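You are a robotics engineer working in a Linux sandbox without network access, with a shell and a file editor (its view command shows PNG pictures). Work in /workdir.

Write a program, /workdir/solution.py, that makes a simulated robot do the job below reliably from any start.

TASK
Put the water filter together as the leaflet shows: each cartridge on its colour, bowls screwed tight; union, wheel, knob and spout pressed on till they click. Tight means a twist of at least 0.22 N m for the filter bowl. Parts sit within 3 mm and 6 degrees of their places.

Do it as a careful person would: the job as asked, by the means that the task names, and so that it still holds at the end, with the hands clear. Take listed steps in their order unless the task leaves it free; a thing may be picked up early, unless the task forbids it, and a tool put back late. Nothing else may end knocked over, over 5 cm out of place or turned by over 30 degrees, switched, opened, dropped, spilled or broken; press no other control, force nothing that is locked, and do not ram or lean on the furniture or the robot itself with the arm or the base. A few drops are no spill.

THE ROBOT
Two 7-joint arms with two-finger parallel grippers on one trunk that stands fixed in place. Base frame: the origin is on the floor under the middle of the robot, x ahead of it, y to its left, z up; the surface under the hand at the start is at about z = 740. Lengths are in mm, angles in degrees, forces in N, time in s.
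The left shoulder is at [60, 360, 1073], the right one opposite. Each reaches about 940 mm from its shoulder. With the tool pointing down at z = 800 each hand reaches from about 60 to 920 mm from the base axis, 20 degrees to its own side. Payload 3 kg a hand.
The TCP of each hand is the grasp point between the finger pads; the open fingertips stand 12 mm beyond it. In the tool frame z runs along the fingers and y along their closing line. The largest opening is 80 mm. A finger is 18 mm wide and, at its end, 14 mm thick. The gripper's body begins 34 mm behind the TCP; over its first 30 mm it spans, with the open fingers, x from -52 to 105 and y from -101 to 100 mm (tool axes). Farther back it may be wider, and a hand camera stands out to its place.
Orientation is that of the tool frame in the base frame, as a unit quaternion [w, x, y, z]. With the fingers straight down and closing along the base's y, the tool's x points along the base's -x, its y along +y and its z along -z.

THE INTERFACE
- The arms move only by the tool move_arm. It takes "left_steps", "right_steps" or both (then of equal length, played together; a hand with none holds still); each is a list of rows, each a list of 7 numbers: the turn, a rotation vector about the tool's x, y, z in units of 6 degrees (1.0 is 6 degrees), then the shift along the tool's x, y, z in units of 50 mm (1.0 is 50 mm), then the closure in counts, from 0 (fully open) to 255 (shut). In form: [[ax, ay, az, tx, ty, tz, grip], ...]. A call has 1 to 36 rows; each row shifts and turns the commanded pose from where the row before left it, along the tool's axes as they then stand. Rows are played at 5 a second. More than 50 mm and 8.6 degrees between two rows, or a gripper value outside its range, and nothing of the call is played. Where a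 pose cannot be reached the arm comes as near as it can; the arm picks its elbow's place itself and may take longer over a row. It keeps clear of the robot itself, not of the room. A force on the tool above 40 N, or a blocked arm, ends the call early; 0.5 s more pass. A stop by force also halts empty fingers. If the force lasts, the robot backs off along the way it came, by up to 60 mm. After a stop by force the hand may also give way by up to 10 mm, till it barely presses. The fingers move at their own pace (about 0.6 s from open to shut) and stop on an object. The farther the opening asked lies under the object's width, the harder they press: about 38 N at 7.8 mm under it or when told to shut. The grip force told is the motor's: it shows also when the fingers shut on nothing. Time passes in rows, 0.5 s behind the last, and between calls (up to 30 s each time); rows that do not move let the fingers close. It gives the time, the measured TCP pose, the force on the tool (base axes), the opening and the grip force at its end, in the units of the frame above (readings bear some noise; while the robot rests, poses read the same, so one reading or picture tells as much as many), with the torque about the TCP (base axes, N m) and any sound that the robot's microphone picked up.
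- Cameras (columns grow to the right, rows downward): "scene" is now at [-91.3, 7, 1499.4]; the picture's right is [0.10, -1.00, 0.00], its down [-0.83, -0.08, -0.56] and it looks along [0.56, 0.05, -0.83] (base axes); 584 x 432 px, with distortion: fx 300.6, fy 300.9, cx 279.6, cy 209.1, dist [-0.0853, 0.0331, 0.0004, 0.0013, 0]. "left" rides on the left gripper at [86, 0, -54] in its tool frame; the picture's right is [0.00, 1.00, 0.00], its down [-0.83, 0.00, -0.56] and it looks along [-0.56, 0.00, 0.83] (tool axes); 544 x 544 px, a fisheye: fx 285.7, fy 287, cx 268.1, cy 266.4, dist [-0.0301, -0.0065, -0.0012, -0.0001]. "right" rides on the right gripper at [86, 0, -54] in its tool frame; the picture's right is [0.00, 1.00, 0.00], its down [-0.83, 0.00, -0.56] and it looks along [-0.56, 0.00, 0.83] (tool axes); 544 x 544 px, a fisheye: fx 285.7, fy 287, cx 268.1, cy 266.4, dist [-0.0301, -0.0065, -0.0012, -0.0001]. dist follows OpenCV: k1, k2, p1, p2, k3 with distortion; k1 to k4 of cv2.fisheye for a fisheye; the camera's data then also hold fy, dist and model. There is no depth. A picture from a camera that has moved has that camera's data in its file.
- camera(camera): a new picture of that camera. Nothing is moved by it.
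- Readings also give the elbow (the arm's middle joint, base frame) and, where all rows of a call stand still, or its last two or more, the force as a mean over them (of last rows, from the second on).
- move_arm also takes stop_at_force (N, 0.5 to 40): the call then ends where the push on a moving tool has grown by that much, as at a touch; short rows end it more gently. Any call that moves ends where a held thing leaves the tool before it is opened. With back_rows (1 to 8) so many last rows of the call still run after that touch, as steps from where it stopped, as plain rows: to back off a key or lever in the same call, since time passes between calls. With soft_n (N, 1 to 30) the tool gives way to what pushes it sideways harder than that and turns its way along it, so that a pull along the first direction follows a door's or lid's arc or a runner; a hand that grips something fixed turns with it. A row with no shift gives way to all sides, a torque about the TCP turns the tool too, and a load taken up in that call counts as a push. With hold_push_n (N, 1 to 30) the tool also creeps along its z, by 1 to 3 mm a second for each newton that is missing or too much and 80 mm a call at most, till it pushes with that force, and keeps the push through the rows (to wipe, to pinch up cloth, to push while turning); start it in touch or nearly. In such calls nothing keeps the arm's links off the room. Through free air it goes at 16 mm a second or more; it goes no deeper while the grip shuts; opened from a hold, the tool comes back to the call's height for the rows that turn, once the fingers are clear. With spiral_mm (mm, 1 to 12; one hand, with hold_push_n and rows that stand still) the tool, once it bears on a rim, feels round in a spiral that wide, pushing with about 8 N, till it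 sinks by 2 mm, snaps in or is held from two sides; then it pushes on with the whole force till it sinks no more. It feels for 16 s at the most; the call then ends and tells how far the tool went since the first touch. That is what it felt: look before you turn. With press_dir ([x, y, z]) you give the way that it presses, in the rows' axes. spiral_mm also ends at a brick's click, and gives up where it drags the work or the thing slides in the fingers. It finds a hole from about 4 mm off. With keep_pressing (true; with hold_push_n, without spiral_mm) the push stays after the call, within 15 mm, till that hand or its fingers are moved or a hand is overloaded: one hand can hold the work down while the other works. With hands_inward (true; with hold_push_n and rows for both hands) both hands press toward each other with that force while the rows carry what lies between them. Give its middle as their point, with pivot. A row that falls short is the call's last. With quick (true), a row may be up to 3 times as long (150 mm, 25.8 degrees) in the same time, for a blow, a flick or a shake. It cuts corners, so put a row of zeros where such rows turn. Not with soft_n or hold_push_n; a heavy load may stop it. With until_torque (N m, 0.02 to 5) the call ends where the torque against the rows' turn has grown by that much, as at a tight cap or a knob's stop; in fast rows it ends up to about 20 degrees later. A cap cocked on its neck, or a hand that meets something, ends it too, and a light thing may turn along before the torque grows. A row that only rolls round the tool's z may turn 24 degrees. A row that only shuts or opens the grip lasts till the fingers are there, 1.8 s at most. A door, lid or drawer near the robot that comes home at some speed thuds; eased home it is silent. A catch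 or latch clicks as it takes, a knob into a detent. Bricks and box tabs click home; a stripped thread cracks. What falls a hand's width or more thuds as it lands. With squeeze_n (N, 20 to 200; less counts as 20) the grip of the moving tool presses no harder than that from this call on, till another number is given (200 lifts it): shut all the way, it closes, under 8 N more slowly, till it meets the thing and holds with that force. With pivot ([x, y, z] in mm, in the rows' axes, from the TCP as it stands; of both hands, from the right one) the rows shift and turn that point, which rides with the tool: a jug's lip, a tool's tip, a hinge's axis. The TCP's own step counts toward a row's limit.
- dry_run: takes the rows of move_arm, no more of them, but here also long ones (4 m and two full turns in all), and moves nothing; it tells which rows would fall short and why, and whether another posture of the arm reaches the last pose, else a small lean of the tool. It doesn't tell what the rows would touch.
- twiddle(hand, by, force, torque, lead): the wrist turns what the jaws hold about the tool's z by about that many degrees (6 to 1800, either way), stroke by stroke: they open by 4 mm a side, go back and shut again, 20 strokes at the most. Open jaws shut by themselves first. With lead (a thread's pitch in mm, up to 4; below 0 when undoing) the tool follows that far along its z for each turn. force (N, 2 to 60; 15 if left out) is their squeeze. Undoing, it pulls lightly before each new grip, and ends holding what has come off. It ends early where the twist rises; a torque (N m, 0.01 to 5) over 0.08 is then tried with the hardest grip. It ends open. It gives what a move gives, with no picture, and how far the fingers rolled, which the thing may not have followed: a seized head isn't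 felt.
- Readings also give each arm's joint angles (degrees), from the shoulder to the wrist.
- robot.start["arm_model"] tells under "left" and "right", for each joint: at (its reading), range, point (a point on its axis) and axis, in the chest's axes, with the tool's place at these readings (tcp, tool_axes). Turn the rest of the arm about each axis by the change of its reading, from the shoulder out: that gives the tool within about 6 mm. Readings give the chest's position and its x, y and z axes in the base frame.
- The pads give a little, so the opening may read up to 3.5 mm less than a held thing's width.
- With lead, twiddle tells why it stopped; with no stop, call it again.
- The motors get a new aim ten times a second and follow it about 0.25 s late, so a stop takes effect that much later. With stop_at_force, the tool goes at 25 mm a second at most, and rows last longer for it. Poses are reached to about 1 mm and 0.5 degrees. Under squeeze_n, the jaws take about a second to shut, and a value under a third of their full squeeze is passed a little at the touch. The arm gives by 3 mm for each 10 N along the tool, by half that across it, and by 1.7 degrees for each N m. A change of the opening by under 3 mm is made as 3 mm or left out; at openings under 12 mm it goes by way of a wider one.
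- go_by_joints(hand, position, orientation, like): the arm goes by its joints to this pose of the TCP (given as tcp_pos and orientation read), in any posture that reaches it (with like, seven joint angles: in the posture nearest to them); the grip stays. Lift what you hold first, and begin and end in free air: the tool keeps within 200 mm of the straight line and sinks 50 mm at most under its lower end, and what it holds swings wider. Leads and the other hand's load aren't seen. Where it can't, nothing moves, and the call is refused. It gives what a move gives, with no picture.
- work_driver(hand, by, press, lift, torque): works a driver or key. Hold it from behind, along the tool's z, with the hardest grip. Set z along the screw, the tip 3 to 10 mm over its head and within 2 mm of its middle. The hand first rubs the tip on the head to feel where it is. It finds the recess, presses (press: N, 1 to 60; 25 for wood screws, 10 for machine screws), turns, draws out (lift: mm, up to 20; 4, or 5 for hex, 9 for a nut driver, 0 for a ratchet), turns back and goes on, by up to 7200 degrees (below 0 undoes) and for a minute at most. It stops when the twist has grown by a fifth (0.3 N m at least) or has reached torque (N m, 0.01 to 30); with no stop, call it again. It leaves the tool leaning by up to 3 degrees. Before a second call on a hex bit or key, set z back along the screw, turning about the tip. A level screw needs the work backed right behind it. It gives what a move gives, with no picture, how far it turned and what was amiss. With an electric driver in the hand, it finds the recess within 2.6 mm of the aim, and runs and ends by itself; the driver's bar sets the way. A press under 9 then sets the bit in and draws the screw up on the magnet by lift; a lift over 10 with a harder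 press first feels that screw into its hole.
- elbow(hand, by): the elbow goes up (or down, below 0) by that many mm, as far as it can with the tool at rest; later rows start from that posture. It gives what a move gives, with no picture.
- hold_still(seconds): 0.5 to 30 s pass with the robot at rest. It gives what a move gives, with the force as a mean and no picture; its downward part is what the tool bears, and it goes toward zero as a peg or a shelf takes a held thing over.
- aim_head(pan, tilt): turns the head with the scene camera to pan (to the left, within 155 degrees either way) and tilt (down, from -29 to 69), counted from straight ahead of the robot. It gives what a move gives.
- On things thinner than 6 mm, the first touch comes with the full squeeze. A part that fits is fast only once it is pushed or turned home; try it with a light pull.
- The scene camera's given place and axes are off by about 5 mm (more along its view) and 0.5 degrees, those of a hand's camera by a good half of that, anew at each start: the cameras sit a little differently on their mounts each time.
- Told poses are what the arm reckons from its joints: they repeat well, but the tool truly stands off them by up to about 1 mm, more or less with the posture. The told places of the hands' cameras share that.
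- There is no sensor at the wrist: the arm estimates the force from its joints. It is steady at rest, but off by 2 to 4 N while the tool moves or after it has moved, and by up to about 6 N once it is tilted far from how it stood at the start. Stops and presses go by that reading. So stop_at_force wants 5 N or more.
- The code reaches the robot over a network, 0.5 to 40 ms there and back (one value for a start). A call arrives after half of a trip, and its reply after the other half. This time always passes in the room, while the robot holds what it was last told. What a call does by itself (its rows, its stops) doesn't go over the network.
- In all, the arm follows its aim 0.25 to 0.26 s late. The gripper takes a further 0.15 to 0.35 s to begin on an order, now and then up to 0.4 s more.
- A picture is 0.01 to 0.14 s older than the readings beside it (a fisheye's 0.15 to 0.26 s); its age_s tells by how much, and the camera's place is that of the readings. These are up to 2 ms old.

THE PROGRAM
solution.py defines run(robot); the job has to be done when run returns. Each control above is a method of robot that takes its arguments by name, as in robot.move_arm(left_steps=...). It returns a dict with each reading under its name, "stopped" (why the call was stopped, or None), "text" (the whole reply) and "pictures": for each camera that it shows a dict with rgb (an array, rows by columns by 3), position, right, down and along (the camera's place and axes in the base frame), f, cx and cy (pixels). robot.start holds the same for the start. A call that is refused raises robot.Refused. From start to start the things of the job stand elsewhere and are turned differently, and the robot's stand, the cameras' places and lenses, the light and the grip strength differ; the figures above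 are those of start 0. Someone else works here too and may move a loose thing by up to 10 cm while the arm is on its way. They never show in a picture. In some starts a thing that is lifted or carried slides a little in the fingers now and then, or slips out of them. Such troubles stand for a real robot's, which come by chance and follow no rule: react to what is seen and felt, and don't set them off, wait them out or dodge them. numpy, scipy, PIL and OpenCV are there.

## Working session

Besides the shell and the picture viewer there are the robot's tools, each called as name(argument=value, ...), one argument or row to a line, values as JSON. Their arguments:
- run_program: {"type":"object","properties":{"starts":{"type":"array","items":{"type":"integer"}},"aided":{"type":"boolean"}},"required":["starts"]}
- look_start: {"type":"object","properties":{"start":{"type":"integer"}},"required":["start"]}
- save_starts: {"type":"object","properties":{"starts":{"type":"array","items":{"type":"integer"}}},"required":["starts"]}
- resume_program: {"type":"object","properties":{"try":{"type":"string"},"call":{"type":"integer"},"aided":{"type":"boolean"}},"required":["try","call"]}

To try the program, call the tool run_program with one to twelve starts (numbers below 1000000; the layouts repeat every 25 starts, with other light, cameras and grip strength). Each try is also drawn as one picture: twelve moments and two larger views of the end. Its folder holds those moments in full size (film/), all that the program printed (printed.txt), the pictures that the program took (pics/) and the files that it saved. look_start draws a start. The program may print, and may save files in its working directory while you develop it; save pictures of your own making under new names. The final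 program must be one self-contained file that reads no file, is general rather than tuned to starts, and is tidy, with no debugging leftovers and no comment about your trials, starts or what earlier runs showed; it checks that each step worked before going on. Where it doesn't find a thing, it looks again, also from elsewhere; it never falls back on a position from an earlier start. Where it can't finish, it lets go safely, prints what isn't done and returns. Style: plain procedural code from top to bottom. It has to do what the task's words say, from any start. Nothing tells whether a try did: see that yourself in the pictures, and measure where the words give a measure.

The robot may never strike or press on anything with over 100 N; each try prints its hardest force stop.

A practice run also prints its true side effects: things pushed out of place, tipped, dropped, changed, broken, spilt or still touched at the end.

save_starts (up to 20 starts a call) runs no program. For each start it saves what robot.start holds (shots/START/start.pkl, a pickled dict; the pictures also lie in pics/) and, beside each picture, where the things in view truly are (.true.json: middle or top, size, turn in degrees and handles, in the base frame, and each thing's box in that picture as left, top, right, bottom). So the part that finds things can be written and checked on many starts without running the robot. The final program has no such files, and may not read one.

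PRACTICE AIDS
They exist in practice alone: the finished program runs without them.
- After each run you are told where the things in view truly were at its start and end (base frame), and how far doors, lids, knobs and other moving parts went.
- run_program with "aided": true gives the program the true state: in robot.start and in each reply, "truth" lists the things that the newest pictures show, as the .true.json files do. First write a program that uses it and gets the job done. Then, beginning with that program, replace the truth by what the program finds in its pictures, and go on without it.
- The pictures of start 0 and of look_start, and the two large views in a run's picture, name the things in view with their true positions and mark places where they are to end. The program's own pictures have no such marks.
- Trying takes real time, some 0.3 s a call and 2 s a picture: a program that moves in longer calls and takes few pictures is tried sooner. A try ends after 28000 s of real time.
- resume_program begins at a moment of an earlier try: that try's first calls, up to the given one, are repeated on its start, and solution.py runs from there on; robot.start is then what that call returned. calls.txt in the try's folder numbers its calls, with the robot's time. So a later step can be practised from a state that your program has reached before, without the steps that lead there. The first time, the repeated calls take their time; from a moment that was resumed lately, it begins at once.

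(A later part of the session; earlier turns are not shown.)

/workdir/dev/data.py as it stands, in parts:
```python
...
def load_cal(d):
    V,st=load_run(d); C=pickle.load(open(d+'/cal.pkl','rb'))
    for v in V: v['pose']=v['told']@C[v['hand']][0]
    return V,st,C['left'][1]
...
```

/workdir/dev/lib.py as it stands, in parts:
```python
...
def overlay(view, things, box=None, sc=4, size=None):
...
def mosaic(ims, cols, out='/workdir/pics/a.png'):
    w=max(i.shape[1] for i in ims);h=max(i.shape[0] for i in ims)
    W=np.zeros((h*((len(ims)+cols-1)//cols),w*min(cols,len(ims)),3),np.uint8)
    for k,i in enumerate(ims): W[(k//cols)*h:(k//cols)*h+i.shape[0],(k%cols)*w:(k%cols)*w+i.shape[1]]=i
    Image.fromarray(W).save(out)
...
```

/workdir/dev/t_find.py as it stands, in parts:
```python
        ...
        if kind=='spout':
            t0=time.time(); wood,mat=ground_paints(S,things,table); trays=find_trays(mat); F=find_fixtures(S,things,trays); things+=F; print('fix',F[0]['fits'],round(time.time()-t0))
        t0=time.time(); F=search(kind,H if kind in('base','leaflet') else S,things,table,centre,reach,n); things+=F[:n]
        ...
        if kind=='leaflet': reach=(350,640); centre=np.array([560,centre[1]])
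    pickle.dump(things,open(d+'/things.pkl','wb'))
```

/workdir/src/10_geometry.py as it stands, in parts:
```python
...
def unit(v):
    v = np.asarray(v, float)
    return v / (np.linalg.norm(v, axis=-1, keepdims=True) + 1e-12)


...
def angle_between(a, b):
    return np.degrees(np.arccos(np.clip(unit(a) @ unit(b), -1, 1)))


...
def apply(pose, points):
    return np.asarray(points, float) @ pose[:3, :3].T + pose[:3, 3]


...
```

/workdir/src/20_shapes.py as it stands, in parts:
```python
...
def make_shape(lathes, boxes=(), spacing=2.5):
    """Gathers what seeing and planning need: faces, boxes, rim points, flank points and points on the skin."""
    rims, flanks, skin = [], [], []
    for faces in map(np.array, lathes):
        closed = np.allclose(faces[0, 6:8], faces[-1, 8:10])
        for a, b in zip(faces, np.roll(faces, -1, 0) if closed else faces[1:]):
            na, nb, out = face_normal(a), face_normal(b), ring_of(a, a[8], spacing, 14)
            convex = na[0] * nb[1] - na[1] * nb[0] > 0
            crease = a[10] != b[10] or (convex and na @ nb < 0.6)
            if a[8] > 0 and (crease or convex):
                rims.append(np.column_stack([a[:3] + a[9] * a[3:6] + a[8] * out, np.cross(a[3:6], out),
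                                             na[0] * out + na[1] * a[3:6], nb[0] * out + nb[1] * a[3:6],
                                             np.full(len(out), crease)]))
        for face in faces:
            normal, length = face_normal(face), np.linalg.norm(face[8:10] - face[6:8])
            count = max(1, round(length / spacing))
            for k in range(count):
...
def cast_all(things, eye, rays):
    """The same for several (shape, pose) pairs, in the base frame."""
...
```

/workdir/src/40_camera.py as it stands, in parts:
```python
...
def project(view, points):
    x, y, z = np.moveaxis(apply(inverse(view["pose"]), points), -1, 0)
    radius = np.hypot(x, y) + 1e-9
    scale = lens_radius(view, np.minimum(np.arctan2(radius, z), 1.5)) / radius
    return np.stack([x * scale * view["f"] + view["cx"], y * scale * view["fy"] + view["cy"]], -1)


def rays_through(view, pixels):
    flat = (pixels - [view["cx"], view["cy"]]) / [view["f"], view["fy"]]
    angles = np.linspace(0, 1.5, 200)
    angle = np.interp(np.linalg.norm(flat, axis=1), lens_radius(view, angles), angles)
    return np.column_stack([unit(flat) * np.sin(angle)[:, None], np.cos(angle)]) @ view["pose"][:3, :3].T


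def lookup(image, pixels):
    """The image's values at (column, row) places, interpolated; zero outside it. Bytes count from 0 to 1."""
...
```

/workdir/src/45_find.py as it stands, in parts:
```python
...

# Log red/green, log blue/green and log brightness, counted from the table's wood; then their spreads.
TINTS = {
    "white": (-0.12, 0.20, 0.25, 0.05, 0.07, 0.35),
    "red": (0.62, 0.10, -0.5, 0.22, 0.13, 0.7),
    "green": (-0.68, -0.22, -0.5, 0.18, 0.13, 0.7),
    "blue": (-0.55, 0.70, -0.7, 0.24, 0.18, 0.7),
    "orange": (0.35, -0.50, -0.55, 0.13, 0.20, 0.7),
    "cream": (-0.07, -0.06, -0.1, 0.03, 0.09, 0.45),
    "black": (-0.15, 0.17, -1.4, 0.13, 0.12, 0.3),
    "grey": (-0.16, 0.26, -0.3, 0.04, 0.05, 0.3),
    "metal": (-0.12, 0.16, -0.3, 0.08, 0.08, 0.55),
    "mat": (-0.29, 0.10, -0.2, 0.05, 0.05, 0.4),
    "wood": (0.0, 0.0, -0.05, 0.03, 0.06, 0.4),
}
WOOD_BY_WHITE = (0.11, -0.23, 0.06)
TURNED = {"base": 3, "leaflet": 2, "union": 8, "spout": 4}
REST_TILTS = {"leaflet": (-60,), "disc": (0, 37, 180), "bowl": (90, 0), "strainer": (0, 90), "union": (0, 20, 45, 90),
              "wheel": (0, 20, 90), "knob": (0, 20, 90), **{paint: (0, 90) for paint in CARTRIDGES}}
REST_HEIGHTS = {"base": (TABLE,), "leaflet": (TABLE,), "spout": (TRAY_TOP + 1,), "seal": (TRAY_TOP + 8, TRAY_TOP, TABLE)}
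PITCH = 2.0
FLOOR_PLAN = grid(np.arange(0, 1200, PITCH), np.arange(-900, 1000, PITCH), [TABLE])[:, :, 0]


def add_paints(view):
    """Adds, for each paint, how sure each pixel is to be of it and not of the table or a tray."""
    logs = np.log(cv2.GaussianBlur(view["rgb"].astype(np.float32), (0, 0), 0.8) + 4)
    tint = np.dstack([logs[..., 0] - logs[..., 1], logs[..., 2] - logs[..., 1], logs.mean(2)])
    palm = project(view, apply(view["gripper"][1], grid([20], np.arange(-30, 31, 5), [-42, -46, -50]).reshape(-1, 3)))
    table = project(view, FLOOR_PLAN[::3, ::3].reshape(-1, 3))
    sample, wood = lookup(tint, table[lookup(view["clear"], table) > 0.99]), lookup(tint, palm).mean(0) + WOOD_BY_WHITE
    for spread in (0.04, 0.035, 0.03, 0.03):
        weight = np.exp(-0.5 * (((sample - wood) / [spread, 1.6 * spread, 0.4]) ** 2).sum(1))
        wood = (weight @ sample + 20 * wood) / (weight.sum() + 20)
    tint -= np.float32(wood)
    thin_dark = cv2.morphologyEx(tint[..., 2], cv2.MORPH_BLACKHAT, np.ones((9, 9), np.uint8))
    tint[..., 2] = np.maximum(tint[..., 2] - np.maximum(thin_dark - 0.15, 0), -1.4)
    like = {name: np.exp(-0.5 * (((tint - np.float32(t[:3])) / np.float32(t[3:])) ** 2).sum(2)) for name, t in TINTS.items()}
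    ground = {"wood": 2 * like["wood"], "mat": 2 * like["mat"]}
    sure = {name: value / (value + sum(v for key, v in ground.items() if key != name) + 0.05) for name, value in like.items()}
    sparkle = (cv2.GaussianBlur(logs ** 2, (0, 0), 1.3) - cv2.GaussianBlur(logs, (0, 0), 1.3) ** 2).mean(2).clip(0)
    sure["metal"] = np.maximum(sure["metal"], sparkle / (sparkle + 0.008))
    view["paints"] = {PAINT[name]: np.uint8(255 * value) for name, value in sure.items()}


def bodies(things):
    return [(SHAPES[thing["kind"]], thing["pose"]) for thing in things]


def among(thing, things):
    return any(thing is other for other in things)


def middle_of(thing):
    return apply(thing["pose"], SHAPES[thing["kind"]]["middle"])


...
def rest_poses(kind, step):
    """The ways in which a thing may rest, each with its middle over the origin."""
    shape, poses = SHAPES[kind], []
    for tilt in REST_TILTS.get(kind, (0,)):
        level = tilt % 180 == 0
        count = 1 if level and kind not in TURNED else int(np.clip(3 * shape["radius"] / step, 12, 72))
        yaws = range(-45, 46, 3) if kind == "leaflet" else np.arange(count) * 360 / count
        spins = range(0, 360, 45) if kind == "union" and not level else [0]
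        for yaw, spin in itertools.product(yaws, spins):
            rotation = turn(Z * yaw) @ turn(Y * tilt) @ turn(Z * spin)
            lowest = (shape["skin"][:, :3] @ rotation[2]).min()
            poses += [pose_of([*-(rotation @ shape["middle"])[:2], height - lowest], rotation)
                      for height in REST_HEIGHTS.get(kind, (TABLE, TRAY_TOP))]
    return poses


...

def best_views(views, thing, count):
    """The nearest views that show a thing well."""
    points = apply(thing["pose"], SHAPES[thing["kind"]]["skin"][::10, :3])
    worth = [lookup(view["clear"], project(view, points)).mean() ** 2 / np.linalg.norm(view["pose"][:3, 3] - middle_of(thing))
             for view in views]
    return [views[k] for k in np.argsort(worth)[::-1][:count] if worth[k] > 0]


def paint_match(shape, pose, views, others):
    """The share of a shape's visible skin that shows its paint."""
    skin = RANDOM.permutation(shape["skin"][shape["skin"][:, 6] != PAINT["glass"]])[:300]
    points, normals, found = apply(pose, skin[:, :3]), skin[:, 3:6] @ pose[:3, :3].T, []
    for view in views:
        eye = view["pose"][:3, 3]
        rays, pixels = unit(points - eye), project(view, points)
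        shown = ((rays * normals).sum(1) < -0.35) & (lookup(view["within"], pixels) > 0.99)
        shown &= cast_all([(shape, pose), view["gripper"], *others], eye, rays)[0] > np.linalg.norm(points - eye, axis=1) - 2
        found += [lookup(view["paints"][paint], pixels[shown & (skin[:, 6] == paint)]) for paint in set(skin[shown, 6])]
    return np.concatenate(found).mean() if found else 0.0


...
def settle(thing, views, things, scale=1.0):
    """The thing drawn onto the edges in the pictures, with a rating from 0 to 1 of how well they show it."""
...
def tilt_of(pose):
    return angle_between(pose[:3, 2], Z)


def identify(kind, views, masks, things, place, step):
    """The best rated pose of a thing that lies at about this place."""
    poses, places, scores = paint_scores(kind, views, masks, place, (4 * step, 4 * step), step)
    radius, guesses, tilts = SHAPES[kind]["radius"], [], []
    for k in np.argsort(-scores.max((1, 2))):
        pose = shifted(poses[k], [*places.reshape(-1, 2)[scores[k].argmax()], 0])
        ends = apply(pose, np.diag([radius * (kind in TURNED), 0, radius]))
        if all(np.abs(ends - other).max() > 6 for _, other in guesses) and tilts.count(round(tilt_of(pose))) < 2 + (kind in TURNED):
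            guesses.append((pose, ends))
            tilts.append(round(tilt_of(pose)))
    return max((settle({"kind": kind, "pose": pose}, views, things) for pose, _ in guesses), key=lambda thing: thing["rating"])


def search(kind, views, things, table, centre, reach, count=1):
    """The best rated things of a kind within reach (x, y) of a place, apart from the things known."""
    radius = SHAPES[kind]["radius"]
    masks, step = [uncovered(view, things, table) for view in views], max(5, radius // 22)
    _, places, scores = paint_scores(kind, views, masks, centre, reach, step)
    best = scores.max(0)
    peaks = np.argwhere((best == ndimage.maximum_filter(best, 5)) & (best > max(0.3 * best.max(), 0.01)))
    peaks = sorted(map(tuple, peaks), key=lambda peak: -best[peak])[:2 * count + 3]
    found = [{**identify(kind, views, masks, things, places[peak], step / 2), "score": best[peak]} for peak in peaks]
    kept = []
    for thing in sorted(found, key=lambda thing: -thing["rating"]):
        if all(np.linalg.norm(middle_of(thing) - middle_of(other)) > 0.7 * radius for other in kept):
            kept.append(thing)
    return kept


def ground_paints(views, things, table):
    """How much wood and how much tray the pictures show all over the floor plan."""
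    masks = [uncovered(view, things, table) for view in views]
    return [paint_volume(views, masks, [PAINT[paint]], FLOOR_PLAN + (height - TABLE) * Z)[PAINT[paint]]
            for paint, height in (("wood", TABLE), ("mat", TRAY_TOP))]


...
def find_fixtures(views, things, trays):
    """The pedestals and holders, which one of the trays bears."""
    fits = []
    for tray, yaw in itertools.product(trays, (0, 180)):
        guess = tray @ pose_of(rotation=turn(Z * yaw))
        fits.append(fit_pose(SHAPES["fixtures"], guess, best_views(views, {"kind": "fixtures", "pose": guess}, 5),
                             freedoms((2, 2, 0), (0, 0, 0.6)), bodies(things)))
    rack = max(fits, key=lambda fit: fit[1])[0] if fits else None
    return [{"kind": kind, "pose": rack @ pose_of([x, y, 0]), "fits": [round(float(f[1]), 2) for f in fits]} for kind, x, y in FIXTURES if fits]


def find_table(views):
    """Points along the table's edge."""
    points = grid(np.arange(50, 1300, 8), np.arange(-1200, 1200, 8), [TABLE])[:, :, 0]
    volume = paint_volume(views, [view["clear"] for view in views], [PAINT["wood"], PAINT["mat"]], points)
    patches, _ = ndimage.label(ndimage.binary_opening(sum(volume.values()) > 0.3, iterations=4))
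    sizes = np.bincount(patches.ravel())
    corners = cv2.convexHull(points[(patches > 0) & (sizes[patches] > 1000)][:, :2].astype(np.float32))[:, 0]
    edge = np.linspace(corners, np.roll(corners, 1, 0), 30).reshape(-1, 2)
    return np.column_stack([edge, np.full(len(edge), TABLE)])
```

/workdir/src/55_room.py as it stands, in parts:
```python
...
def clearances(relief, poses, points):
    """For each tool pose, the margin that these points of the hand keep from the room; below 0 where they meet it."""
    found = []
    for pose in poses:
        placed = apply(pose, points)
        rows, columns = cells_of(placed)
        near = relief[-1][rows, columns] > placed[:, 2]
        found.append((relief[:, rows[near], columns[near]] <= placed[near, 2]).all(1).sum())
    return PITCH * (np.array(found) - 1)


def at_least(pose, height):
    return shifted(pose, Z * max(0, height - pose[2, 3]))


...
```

View /workdir/pics/a.png

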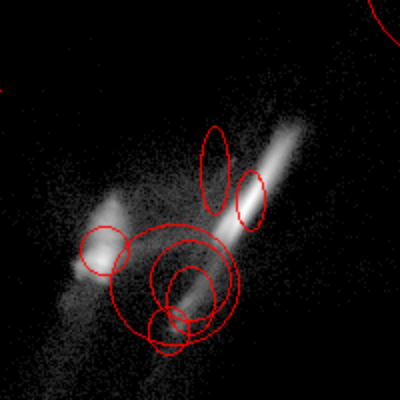

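```bash
cd /workdir; python - <<'E'
p='src/45_find.py'; s=open(p).read()
s=s.replace('''    tint = np.dstack([logs[..., 0] - logs[..., 1], logs[..., 2] - logs[..., 1], logs.mean(2)])''','''    tint = logs @ TINT_AXES.T''')
s=s.replace('WOOD_BY_WHITE = (0.11, -0.23, 0.06)','WOOD_BY_WHITE = (-0.015, -0.23, 0.06)')
s=s.replace('''# Log red/green, log blue/green and log brightness, counted from the table's wood; then their spreads.
''','''# From log colours: green to red, warm to cool, dark to bright. A tint is counted from the table's wood and has a spread.
TINT_AXES = np.float32([(1, -1.55, 0.55), (0, -1, 1), (1 / 3, 1 / 3, 1 / 3)])
''')
s=s.replace('''    for spread in (0.04, 0.035, 0.03, 0.03):
        weight = np.exp(-0.5 * (((sample - wood) / [spread, 1.6 * spread, 0.4]) ** 2).sum(1))''','''    for spread in (0.03, 0.02, 0.02, 0.02):
        weight = np.exp(-0.5 * (((sample - wood) / [spread, 0.06, 0.4]) ** 2).sum(1))''')
open(p,'w').write(s)
E
cat > dev/t_tint.py <<'E'
from data import *
src=open('/workdir/src/45_find.py').read(); a=src.index('def add_paints'); b=src.index('    like = {'); exec(src[a:b].replace('add_paints','tint_of')+'    return tint')
A={p:[] for p in PAINTS}
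for d in sys.argv[1:]:
    V,st,B=load_cal(d); T=[t for t in pickle.load(open(d+'/things.pkl','rb')) if t.get('rating',0)>.38 and t['kind']!='leaflet']
    for v in V[::2]:
        t=tint_of(v); eye=v['pose'][:3,3]
        for th in T:
            shape,pose=SHAPES[th['kind']],th['pose']; skin=RANDOM.permutation(shape['skin'])[:400]; P=apply(pose,skin[:,:3]); N=skin[:,3:6]@pose[:3,:3].T; rays=unit(P-eye); px=project(v,P); r=np.linalg.norm(P-eye,axis=1)
            ok=((rays*N).sum(1)<-.35)&(lookup(v['clear'],px)>.99)&(r<400)
            for off in ((0,0),(2,0),(-2,0),(0,2),(0,-2)) if th['kind']!='seal' else ((0,0),(1,0),(-1,0),(0,1),(0,-1)):
                dd,pp=cast_all(bodies(T),eye,rays_through(v,px+off)); ok&=(pp==skin[:,6])&(np.abs(dd-r)<6)
            for p in set(skin[ok,6]): A[PAINTS[int(p)]].append(lookup(t,px[ok&(skin[:,6]==p)]))
        P=FLOOR_PLAN[::5,::5].reshape(-1,3); px=project(v,P); s=lookup(t,px[(lookup(v['clear'],px)>.99)&(np.linalg.norm(P-eye,axis=1)<400)])
        A['mat'].append(s[(np.abs(s[:,0]+.24)<.1)&(np.abs(s[:,1]-.08)<.2)]); A['wood'].append(s[(np.abs(s[:,0])<.06)&(np.abs(s[:,1]+.07)<.2)&(s[:,2]>-1)])
for p,a in A.items():
    if a: a=np.vstack(a); q=np.percentile(a,[5,50,95],axis=0); print(p,len(a),' '.join(str(q[:,k].round(2)) for k in range(3)))
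E
cd dev; python t_tint.py ../runs/027_start1{00,06,12}
```

```text
white 2218 [-0.02 -0.    0.08] [0.03 0.18 0.25] [-1.16  0.07  0.49]
red 1426 [0.54 0.85 1.02] [-0.12  0.02  0.16] [-1.4  -0.82 -0.24]
green 1415 [-1.09 -0.92 -0.5 ] [-0.37 -0.26 -0.03] [-1.4  -0.48  0.09]
blue 1985 [-0.37 -0.21  0.01] [0.5  0.75 0.88] [-1.4  -0.69  0.04]
orange 817 [-0.03  0.05  0.21] [-0.85 -0.68 -0.39] [-1.4  -0.81 -0.19]
cream 850 [-0.16 -0.09 -0.05] [-0.23 -0.07  0.02] [-1.14 -0.03  0.34]
black 4992 [-0.31 -0.18  0.02] [-0.06  0.08  0.22] [-1.4  -1.4  -1.05]
grey 3801 [-0.06 -0.01  0.01] [0.18 0.26 0.3 ] [-1.05 -0.3  -0.01]
metal 1295 [-0.28 -0.01  0.03] [-0.01  0.14  0.32] [-1.21 -0.37  0.37]
mat 18003 [-0.28 -0.24 -0.19] [0.02 0.1  0.16] [-1.07 -0.12  0.18]
wood 43388 [-0.02  0.    0.02] [-0.09  0.    0.1 ] [-0.51  0.01  0.24]
```

```bash
cd /workdir; python - <<'E'
p='src/45_find.py'; s=open(p).read()
a=s.index('TINTS = {'); b=s.index('WOOD_BY_WHITE =')
s=s[:a]+'''TINTS = {
    "white": (0.0, 0.19, 0.2, 0.04, 0.06, 0.4),
    "red": (0.82, 0.03, -0.7, 0.25, 0.13, 0.7),
    "green": (-0.85, -0.23, -0.5, 0.25, 0.14, 0.7),
    "blue": (-0.18, 0.70, -0.7, 0.17, 0.18, 0.7),
    "orange": (0.07, -0.63, -0.7, 0.11, 0.18, 0.7),
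    "cream": (-0.10, -0.09, -0.2, 0.04, 0.10, 0.55),
    "black": (-0.12, 0.10, -1.4, 0.15, 0.13, 0.3),
    "grey": (-0.015, 0.25, -0.35, 0.035, 0.05, 0.35),
    "metal": (-0.02, 0.17, -0.3, 0.07, 0.07, 0.55),
    "mat": (-0.235, 0.09, -0.25, 0.04, 0.06, 0.45),
    "wood": (0.0, -0.02, -0.1, 0.02, 0.08, 0.4),
}
'''+s[b:]
open(p,'w').write(s)
E
cat > dev/p2.sh <<'E'
# run a script over run dirs on two cores
export OMP_NUM_THREADS=1 OPENBLAS_NUM_THREADS=1; cd /workdir/dev; S=$1; shift
printf '%s\n' "$@" | xargs -P2 -I{} sh -c "python $S {} > {}/$(basename $S .py).txt 2>&1"
for d in "$@"; do cat $d/$(basename $S .py).txt; done
E
sh dev/p2.sh t_find.py /workdir/runs/027* | grep -v "^seal\|^orange\|^black\|^knob\|^fix\|^union"
```

```text
/workdir/runs/027_start100 [ 218. -816.  740.] [1034.  760.  740.]
base 5s 0.33 0.63 0.70 d=0.3 tilt 0/0 yaw -0 | 0.16 0.12 0.40 
leaflet 4s 0.33 0.90 0.75 [724. 188. 873.] tilt 60 yaw -3
bowl 14s 0.60 0.67 0.88 d=0.9 tilt 90/90 | 0.63 0.63 0.90 d=1.2 tilt 90/90 | 0.64 0.63 0.87 d=0.5 tilt 90/90 | 0.32 0.21 0.40 
cream 6s 0.38 0.54 0.75 d=0.6 tilt 0/0 | 0.12 0.34 0.40 
wheel 2s 0.68 0.68 0.91 d=0.7 tilt 17/19
disc 3s 0.63 0.74 0.85 d=1.1 tilt 37/37 | 0.60 0.63 0.76 d=0.7 tilt 0/0 | 0.65 0.51 0.81 d=1.1 tilt 1/0
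spout 9s 0.40 0.58 0.71 [ 345. -296.  813.] tilt 1 yaw -90 | 0.27 0.15 0.86 
strainer 3s 0.38 0.77 0.70 d=0.7 tilt 1/0 | 0.37 0.28 0.86 
/workdir/runs/027_start105 [ 474. -840.  740.] [1002.  224.  740.]
base 5s 0.35 0.61 0.72 d=0.9 tilt 0/0 yaw -0 | 0.17 0.13 0.29 
leaflet 4s 0.02 0.27 0.15 [ 547. -160.  872.] tilt 60 yaw 0 | 0.02 0.19 0.23 
bowl 14s 0.52 0.55 0.85 d=1.3 tilt 90/90 | 0.52 0.47 0.85 d=0.8 tilt 100/101 | 0.32 0.37 0.38 d=95.0 tilt 89/90 | 0.37 0.21 0.63 
cream 7s 0.04 0.15 0.18 d=685.6 tilt 89/0 | 0.04 0.13 0.06 
wheel 1s 0.64 0.49 0.86 d=1.5 tilt 4/0
disc 3s 0.02 0.36 0.07 d=237.7 tilt 2/0 | 0.03 0.27 0.10 d=636.6 tilt 24/0 | 0.03 0.31 0.06 d=620.6 tilt 42/0
spout 10s 0.17 0.41 0.61 [ 609. -336.  813.] tilt 0 yaw -9 | 0.20 0.16 0.66 
strainer 3s 0.32 0.34 0.83 d=168.1 tilt 95/90 | 0.32 0.19 0.79 
/workdir/runs/027_start106 [ 274. -896.  740.] [1026.  696.  740.]
base 5s 0.34 0.58 0.68 d=1.3 tilt 0/0 yaw 1 | 0.18 0.20 0.66 
leaflet 4s 0.28 0.82 0.71 [780. -28. 873.] tilt 60 yaw 5
bowl 14s 0.59 0.59 0.84 d=1.7 tilt 90/90 | 0.67 0.54 0.90 d=1.8 tilt 90/90 | 0.60 0.53 0.87 d=1.8 tilt 90/90 | 0.33 0.18 0.46 
cream 6s 0.36 0.55 0.77 d=1.9 tilt 0/0 | 0.18 0.32 0.38 
wheel 1s 0.62 0.68 0.83 d=2.0 tilt 3/0
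disc 4s 0.59 0.70 0.83 d=0.5 tilt 2/0 | 0.59 0.47 0.78 d=2.3 tilt 1/3 | 0.59 0.46 0.76 d=1.7 tilt 1/0 | 0.34 0.34 0.79 
spout 9s 0.31 0.51 0.66 [ 390. -385.  814.] tilt 1 yaw -95 | 0.27 0.30 0.74 
strainer 3s 0.49 0.71 0.80 d=2.5 tilt 92/90 | 0.36 0.35 0.91 
/workdir/runs/027_start112 [ 226. -888.  740.] [1026.  760.  740.]
base 5s 0.35 0.65 0.68 d=1.2 tilt 0/0 yaw 1 | 0.19 0.17 0.33 
leaflet 5s 0.31 0.90 0.73 [713. -49. 873.] tilt 60 yaw -4
bowl 13s 0.49 0.58 0.87 d=1.1 tilt 101/101 | 0.64 0.58 0.88 d=0.8 tilt 90/90 | 0.55 0.54 0.84 d=0.7 tilt 83/84 | 0.40 0.16 0.72 
cream 3s 0.52 0.63 0.84 d=1.1 tilt 90/90
wheel 1s 0.65 0.58 0.83 d=3.4 tilt 8/0
disc 2s 0.67 0.75 0.86 d=0.9 tilt 35/36 | 0.62 0.65 0.78 d=1.2 tilt 35/37 | 0.57 0.63 0.75 d=1.5 tilt 2/3
spout 9s 0.39 0.51 0.65 [ 345. -394.  814.] tilt 1 yaw -90 | 0.29 0.21 0.63 
strainer 3s 0.50 0.57 0.73 d=1.9 tilt 1/0 | 0.34 0.46 0.67 
```

```bash
cd /workdir; python - <<'E'
p='src/45_find.py'; s=open(p).read()
s=s.replace('''ndimage.binary_opening(sum(volume.values()) > 0.3, iterations=4))''','''ndimage.binary_opening(ndimage.uniform_filter(sum(volume.values()), 3) > 0.15, iterations=4))''')
open(p,'w').write(s)
E
sh dev/p2.sh t_find.py /workdir/runs/027_start105 | grep -v "^seal\|^orange\|^black\|^knob\|^fix\|^union"
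cat > dev/t_show.py <<'E'
from data import *
d=sys.argv[1]; V,st,B=load_cal(d); T=pickle.load(open(d+'/things.pkl','rb')); ims=[]
for kind in sys.argv[2:]:
  for t in T:
    if t['kind']==kind:
      for v in best_views([v for v in V if v['tag']!='calib'],t,4): ims.append(overlay(v,bodies([t]),size=230))
mosaic(ims,4)
E
cd dev; python t_show.py ../runs/027_start105 bowl spout
```

```text
/workdir/runs/027_start105 [ 450. -864.  740.] [1154.  776.  740.]
base 5s 0.34 0.61 0.72 d=0.9 tilt 0/0 yaw -0 | 0.17 0.09 0.35 
leaflet 4s 0.12 0.88 0.75 [988.  26. 873.] tilt 60 yaw 10 | 0.09 0.18 0.23 
bowl 13s 0.53 0.54 0.85 d=1.1 tilt 90/90 | 0.63 0.53 0.85 d=1.0 tilt 90/90 | 0.52 0.50 0.82 d=1.1 tilt 101/101 | 0.45 0.21 0.57 
cream 6s 0.18 0.49 0.69 d=1.3 tilt 0/0 | 0.12 0.26 0.37 
wheel 1s 0.62 0.53 0.85 d=1.0 tilt 1/0
disc 2s 0.61 0.62 0.77 d=1.3 tilt 0/0 | 0.58 0.50 0.78 d=2.1 tilt 1/0 | 0.60 0.40 0.76 d=2.6 tilt 1/0
spout 8s 0.39 0.23 0.66 [459. 339. 815.] tilt 0 yaw -4 | 0.36 0.20 0.58 
strainer 3s 0.49 0.59 0.79 d=0.8 tilt 90/90 | 0.42 0.26 0.75 
```

View /workdir/pics/a.png

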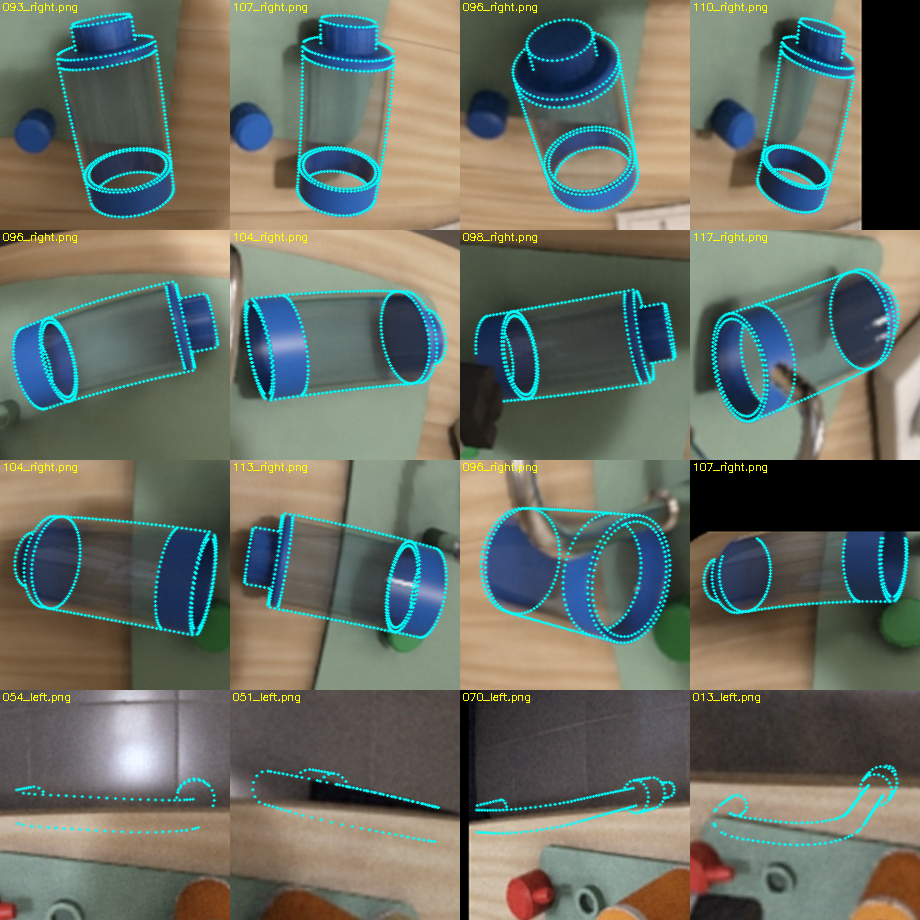

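```bash
cd /workdir; python - <<'E'
p='src/45_find.py'; s=open(p).read()
a=s.index('    peaks = sorted(map(tuple, peaks)'); b=s.index('def ground_paints')
s=s[:a]+'''    found = []
    for rank, peak in enumerate(sorted(map(tuple, peaks), key=lambda peak: -best[peak])[:20]):
        thing = {**identify(kind, views, masks, things, places[peak], step / 2), "score": best[peak]}
        rivals = [other for other in found if np.linalg.norm(middle_of(thing) - middle_of(other)) < 0.7 * radius]
        if all(thing["rating"] > other["rating"] for other in rivals):
            found = [other for other in found if not among(other, rivals)] + [thing]
        if rank >= count + 1 and sum(other["rating"] > CONVINCING for other in found) >= count:
            break
    return sorted(found, key=lambda thing: -thing["rating"])


'''+s[b:]
a=s.index('    patches, _ = ndimage.label(ndimage.binary_opening(ndimage.uniform'); b=s.index('    edge = np.linspace(corners')
s=s[:a]+'''    top = sum(volume.values())
    patches, _ = ndimage.label(ndimage.binary_opening(ndimage.uniform_filter(top, 3) > 0.15, iterations=4))
    inner = (patches > 0) & (np.bincount(patches.ravel())[patches] > 1000) & ndimage.binary_opening(top > 0.3, iterations=2)
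    corners = cv2.convexHull(points[inner][:, :2].astype(np.float32))[:, 0]
'''+s[b:]
s=s.replace('PITCH = 2.0\n','CONVINCING = 0.42\nPITCH = 2.0\n')
open(p,'w').write(s)
E
sh dev/p2.sh t_find.py /workdir/runs/027_start1{05,12} | grep "spout\|strainer\|runs\|bowl"; cd dev; python t_show.py ../runs/027_start112 wheel knob
```

```text
/workdir/runs/027_start105 [ 466. -840.  740.] [1026.  704.  740.]
bowl 9s 0.65 0.53 0.85 d=0.9 tilt 90/90 | 0.57 0.54 0.83 d=1.2 tilt 90/90 | 0.48 0.50 0.82 d=1.3 tilt 100/101 | 0.43 0.37 0.53 
spout 7s 0.32 0.58 0.66 [ 582. -338.  813.] tilt 1 yaw -94 | 0.30 0.23 0.54 
strainer 2s 0.48 0.67 0.78 d=0.5 tilt 92/90 | 0.38 0.22 0.83 
/workdir/runs/027_start112 [ 226. -888.  740.] [1026.  776.  740.]
bowl 20s 0.44 0.59 0.87 d=1.1 tilt 101/101 | 0.59 0.58 0.87 d=0.8 tilt 90/90 | 0.53 0.34 0.72 d=3.4 tilt 96/84 | 0.31 0.37 0.49 
spout 24s 0.38 0.51 0.66 [ 345. -394.  814.] tilt 1 yaw -90 | 0.24 0.29 0.75 
strainer 2s 0.49 0.57 0.73 d=2.0 tilt 1/0 | 0.36 0.39 0.73 
```

View /workdir/pics/a.png

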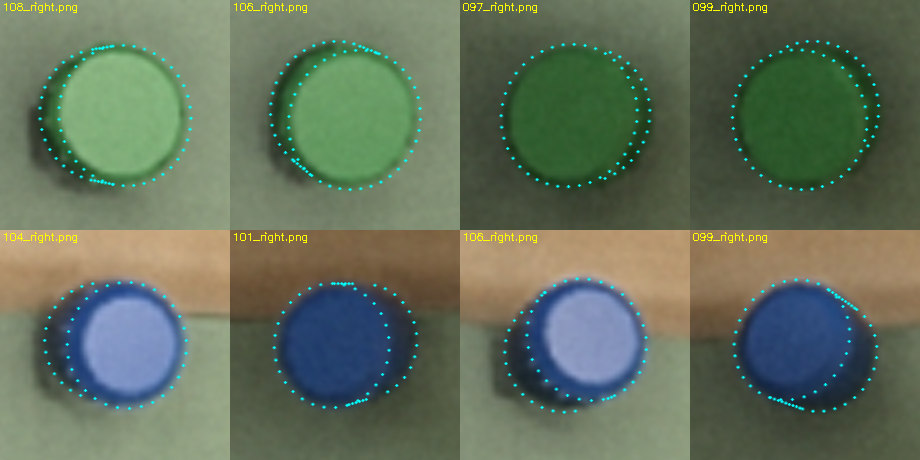

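```bash
cd /workdir; grep -h -i "twid\|roll" runs/01[789]_start1/log.txt runs/020_start1/log.txt | cut -c1-330 | head -8; grep -h "stopped in row" runs/02[1-4]_start1/log.txt | cut -c1-420 | sed -n '1p;4p;9p'; grep -h -i "held thing\|left the tool" runs/0*/log.txt | cut -c1-400 | head -2
```

```text
tw [555.6 110.2 898.2] j [1.4, -35.1] F [-0.5, -0.4, -0.7] T [0.19, 0.01, 0.04] w 51.1 396.4  {'fingers rolled': 360.0, 'strokes': 4}
tw [555.2 110.5 894.7] j [10.1, -30.9] F [-2.1, -0.8, 0.5] T [0.27, -0.11, -0.11] w 51.1 427.2  {'fingers rolled': 360.0, 'strokes': 4}
tw [555.4 110.8 894.7] j [8.8, -22.7] F [0.0, 0.3, -1.8] T [0.15, 0.12, 0.02] w 50.9 440.1 the twist at the wrist rose to the torque asked for {'fingers rolled': 2.0, 'strokes': 2}
tw [555.4 110.7 894.7] j [7.7, -15.4] F [-1.8, -0.5, -0.5] T [0.22, -0.13, 0.01] w 50.9 453.2 the twist at the wrist rose to the torque asked for {'fingers rolled': 2.0, 'strokes': 2}
fingers rolled: 2.0
tw0.4 [555.8 110.8 894.7] 151.1 F [-1.2, -0.2, -0.1] T [0.22, 0.03, 0.0] w 50.9 465.7 the twist at the wrist rose to the torque asked for {'fingers rolled': 1.0, 'strokes': 2}
tw0.5 [555.4 110.2 894.8] 61.5 F [0.0, 0.3, -0.3] T [0.12, 0.1, 0.02] w 50.9 474.9  {'fingers rolled': 90.0, 'strokes': 2}
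tw0.7 [554.1 110.6 894.6] 32.4 F [0.7, 0.8, -2.3] T [0.07, 0.15, -0.05] w 50.9 492.0  {'fingers rolled': 90.0, 'strokes': 2}
 right at [430.   19.1 801.2] err [ 0.5  0.8 13.2] F [-1.1, -0.7, 0.7] T [0.11, 0.05, -0.01] w 31.0 36.8 t 476.2 stopped in row 13 (right hand): the force on the tool changed by as much as was asked; the commanded pose now lies on the row's line, as far along as the tool got {'stopped in row 13 (right hand)': "the force on the tool changed by as much as was asked; the commanded pose now lies on the row's line, as far
wheel 16 [430.1  18.8 801.1] F [-1.5, -0.5, 2.0] T [0.02, 0.12, -0.12] w 31.0 477.9 stopped in row 6 (right hand): the force on the tool changed by as much as was asked; the  {}
 right at [520.5  32.5 806.3] err [-0.1  1.1 12.8] F [-0.4, 0.5, -0.5] T [0.01, 0.04, 0.02] w 23.6 37.5 t 514.0 stopped in row 6 (right hand): the force on the tool changed by as much as was asked; the commanded pose now lies on the row's line, as far along as the tool got {'heard': 'snap', 'stopped in row 6 (right hand)': "the force on the tool changed by as much as was asked; the commanded pose now lies on the row'
grip57 left at [419.3 286.  766.2] err [0.1 0.  0.1] F [-1.0, 0.5, 2.3] T [-0.01, -0.07, 0.09] w 57.0 35.8 t 37.8 stopped in row 3 (left hand): the held thing left the tool; the commanded pose is now the measured one {'stopped in row 3 (left hand)': 'the held thing left the tool; the commanded pose is now the measured one'}
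lift left at [503.1 286.8 771.5] err [ 0.3 -0.8 -7.1] F [0.3, 1.7, 1.2] T [0.01, -0.08, 0.02] w 53.7 1.1 t 59.3 stopped in row 2 (left hand): the held thing left the tool; the commanded pose is now the measured one {'stopped in row 2 (left hand)': 'the held thing left the tool; the commanded pose is now the measured one'}
```

```bash
cd /workdir; python - <<'E'
p='src/45_find.py'; s=open(p).read()
a=s.index('def best_views'); b=s.index('def paint_match')
s=s[:a]+'''def best_views(views, thing, count):
    """Near views that show a thing well, from different sides."""
    points = apply(thing["pose"], SHAPES[thing["kind"]]["skin"][::10, :3])
    toward = np.array([view["pose"][:3, 3] for view in views]) - middle_of(thing)
    worth = np.array([lookup(view["clear"], project(view, points)).mean() for view in views]) ** 2 / np.linalg.norm(toward, axis=1)
    chosen = []
    while len(chosen) < count and worth.max() > 0:
        chosen.append(worth.argmax())
        worth *= np.minimum(1, 0.5 + angle_between(toward, toward[chosen[-1]]) / 60)
        worth[chosen] = 0
    return [views[k] for k in chosen]


'''+s[b:]
s=s.replace('''    return max((settle({"kind": kind, "pose": pose}, views, things) for pose, _ in guesses), key=lambda thing: thing["rating"])
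''','''    best = max((settle({"kind": kind, "pose": pose}, views, things) for pose, _ in guesses), key=merit)
    for _ in range(2):
        best = max(best, settle(best, views, things), key=merit)
    return best
''')
s=s.replace('''def identify(''','''def merit(thing):
    """A thing's rating, less where its pose is an odd one to rest in."""
    lowest = apply(thing["pose"], SHAPES[thing["kind"]]["skin"][:, :3])[:, 2].min()
    hovering = np.abs(lowest - REST_HEIGHTS.get(thing["kind"], (TABLE, TRAY_TOP))).min()
    askew = abs((tilt_of(thing["pose"]) + 45) % 90 - 45)
    return thing["rating"] * (1 - 0.04 * np.clip(hovering - 1.5, 0, 5) - 0.01 * np.clip(askew - 2, 0, 8))


def identify(''')
s=s.replace('CONVINCING = 0.42','CONVINCING, DOUBTFUL = 0.4, 0.25')
s=s.replace('''"wheel": (0, 20, 90), "knob"''','''"spout": (0, 90), "wheel": (0, 20, 90), "knob"''')
s=s.replace('''"spout": (TRAY_TOP + 1,), ''','')
s=s.replace('''        spins = range(0, 360, 45) if kind == "union" and not level else [0]''','''        spins = [0] if level else {"union": range(0, 360, 45), "spout": (0, 180)}.get(kind, [0])''')
s=s.replace(''', "fits": [round(float(f[1]), 2) for f in fits]}''','}')
open(p,'w').write(s)
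p='src/20_shapes.py'; s=open(p).read()
s=s.replace('(convex and na @ nb < 0.6)','(convex and na @ nb < 0.88)')
open(p,'w').write(s)
p='dev/t_find.py'; s=open(p).read()
s=s.replace("; print('fix',F[0]['fits'],round(time.time()-t0))","")
open(p,'w').write(s)
E
sh dev/p2.sh t_find.py /workdir/runs/027* | grep -v "^seal\|^orange\|^black\|^cream\|^base\|^leaf"
```

```text
/workdir/runs/027_start100 [ 218. -816.  740.] [1066.  840.  740.]
bowl 10s 0.59 0.67 0.89 d=0.9 tilt 90/90 | 0.63 0.63 0.90 d=1.2 tilt 90/90 | 0.60 0.63 0.88 d=0.5 tilt 90/90 | 0.35 0.17 0.49 
union 6s 0.65 0.70 0.91 d=1.0 tilt 1/0 yaw 0
wheel 1s 0.69 0.64 0.90 d=1.3 tilt 17/19
knob 1s 0.66 0.63 0.90 [ 349. -238.  759.] tilt 1 yaw 0
disc 3s 0.68 0.62 0.86 d=1.1 tilt 37/37 | 0.63 0.53 0.77 d=0.7 tilt 1/0 | 0.67 0.48 0.82 d=0.6 tilt 1/0
spout 10s 0.37 0.58 0.70 [ 345. -296.  813.] tilt 1 yaw -90 | 0.38 0.22 0.59 
strainer 3s 0.37 0.73 0.74 d=0.5 tilt 1/0 | 0.39 0.24 0.72 
/workdir/runs/027_start105 [ 466. -840.  740.] [1026.  704.  740.]
bowl 10s 0.59 0.55 0.83 d=1.1 tilt 90/90 | 0.62 0.53 0.86 d=0.9 tilt 90/90 | 0.54 0.50 0.81 d=0.7 tilt 101/101 | 0.45 0.18 0.67 
union 6s 0.66 0.64 0.89 d=1.3 tilt 1/0 yaw 1
wheel 1s 0.65 0.49 0.85 d=0.9 tilt 1/0
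knob 1s 0.67 0.68 0.85 [ 825. -277.  759.] tilt 3 yaw 0
disc 3s 0.62 0.50 0.78 d=0.9 tilt 2/0 | 0.58 0.44 0.79 d=1.7 tilt 1/0 | 0.60 0.38 0.78 d=2.1 tilt 1/0
spout 11s 0.33 0.58 0.67 [ 582. -338.  813.] tilt 1 yaw -94 | 0.34 0.30 0.70 
strainer 2s 0.49 0.68 0.78 d=0.6 tilt 88/90 | 0.38 0.31 0.83 
/workdir/runs/027_start106 [ 266. -896.  740.] [1034.  856.  740.]
bowl 10s 0.59 0.59 0.86 d=1.7 tilt 90/90 | 0.65 0.54 0.90 d=1.8 tilt 90/90 | 0.58 0.53 0.87 d=1.8 tilt 90/90 | 0.38 0.13 0.58 
union 6s 0.69 0.66 0.91 d=1.1 tilt 44/47 yaw -1
wheel 1s 0.64 0.64 0.82 d=1.3 tilt 1/0
knob 1s 0.67 0.51 0.77 [ 419. -333.  759.] tilt 2 yaw 0
disc 4s 0.59 0.58 0.80 d=0.8 tilt 1/0 | 0.58 0.44 0.80 d=2.1 tilt 1/3 | 0.56 0.44 0.77 d=1.7 tilt 1/0 | 0.35 0.37 0.72 
spout 17s 0.35 0.53 0.63 [ 390. -385.  814.] tilt 1 yaw -95 | 0.43 0.32 0.73 
strainer 2s 0.51 0.71 0.80 d=2.7 tilt 91/90 | 0.45 0.30 0.85 
/workdir/runs/027_start112 [ 226. -888.  740.] [1026.  776.  740.]
bowl 29s 0.47 0.56 0.87 d=0.9 tilt 101/101 | 0.61 0.57 0.86 d=0.7 tilt 90/90 | 0.56 0.29 0.78 d=4.3 tilt 95/84 | 0.27 0.19 0.46 
union 6s 0.64 0.76 0.89 d=1.5 tilt 1/0 yaw -0
wheel 1s 0.63 0.53 0.86 d=1.0 tilt 4/0
knob 1s 0.68 0.60 0.88 [ 281. -327.  759.] tilt 1 yaw -50
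disc 3s 0.66 0.65 0.84 d=0.2 tilt 35/36 | 0.55 0.55 0.74 d=1.6 tilt 1/3 | 0.66 0.53 0.79 d=1.2 tilt 35/37
spout 9s 0.34 0.55 0.65 [ 345. -394.  814.] tilt 1 yaw -90 | 0.35 0.27 0.69 
strainer 2s 0.50 0.67 0.72 d=1.7 tilt 2/0 | 0.36 0.41 0.76 
```

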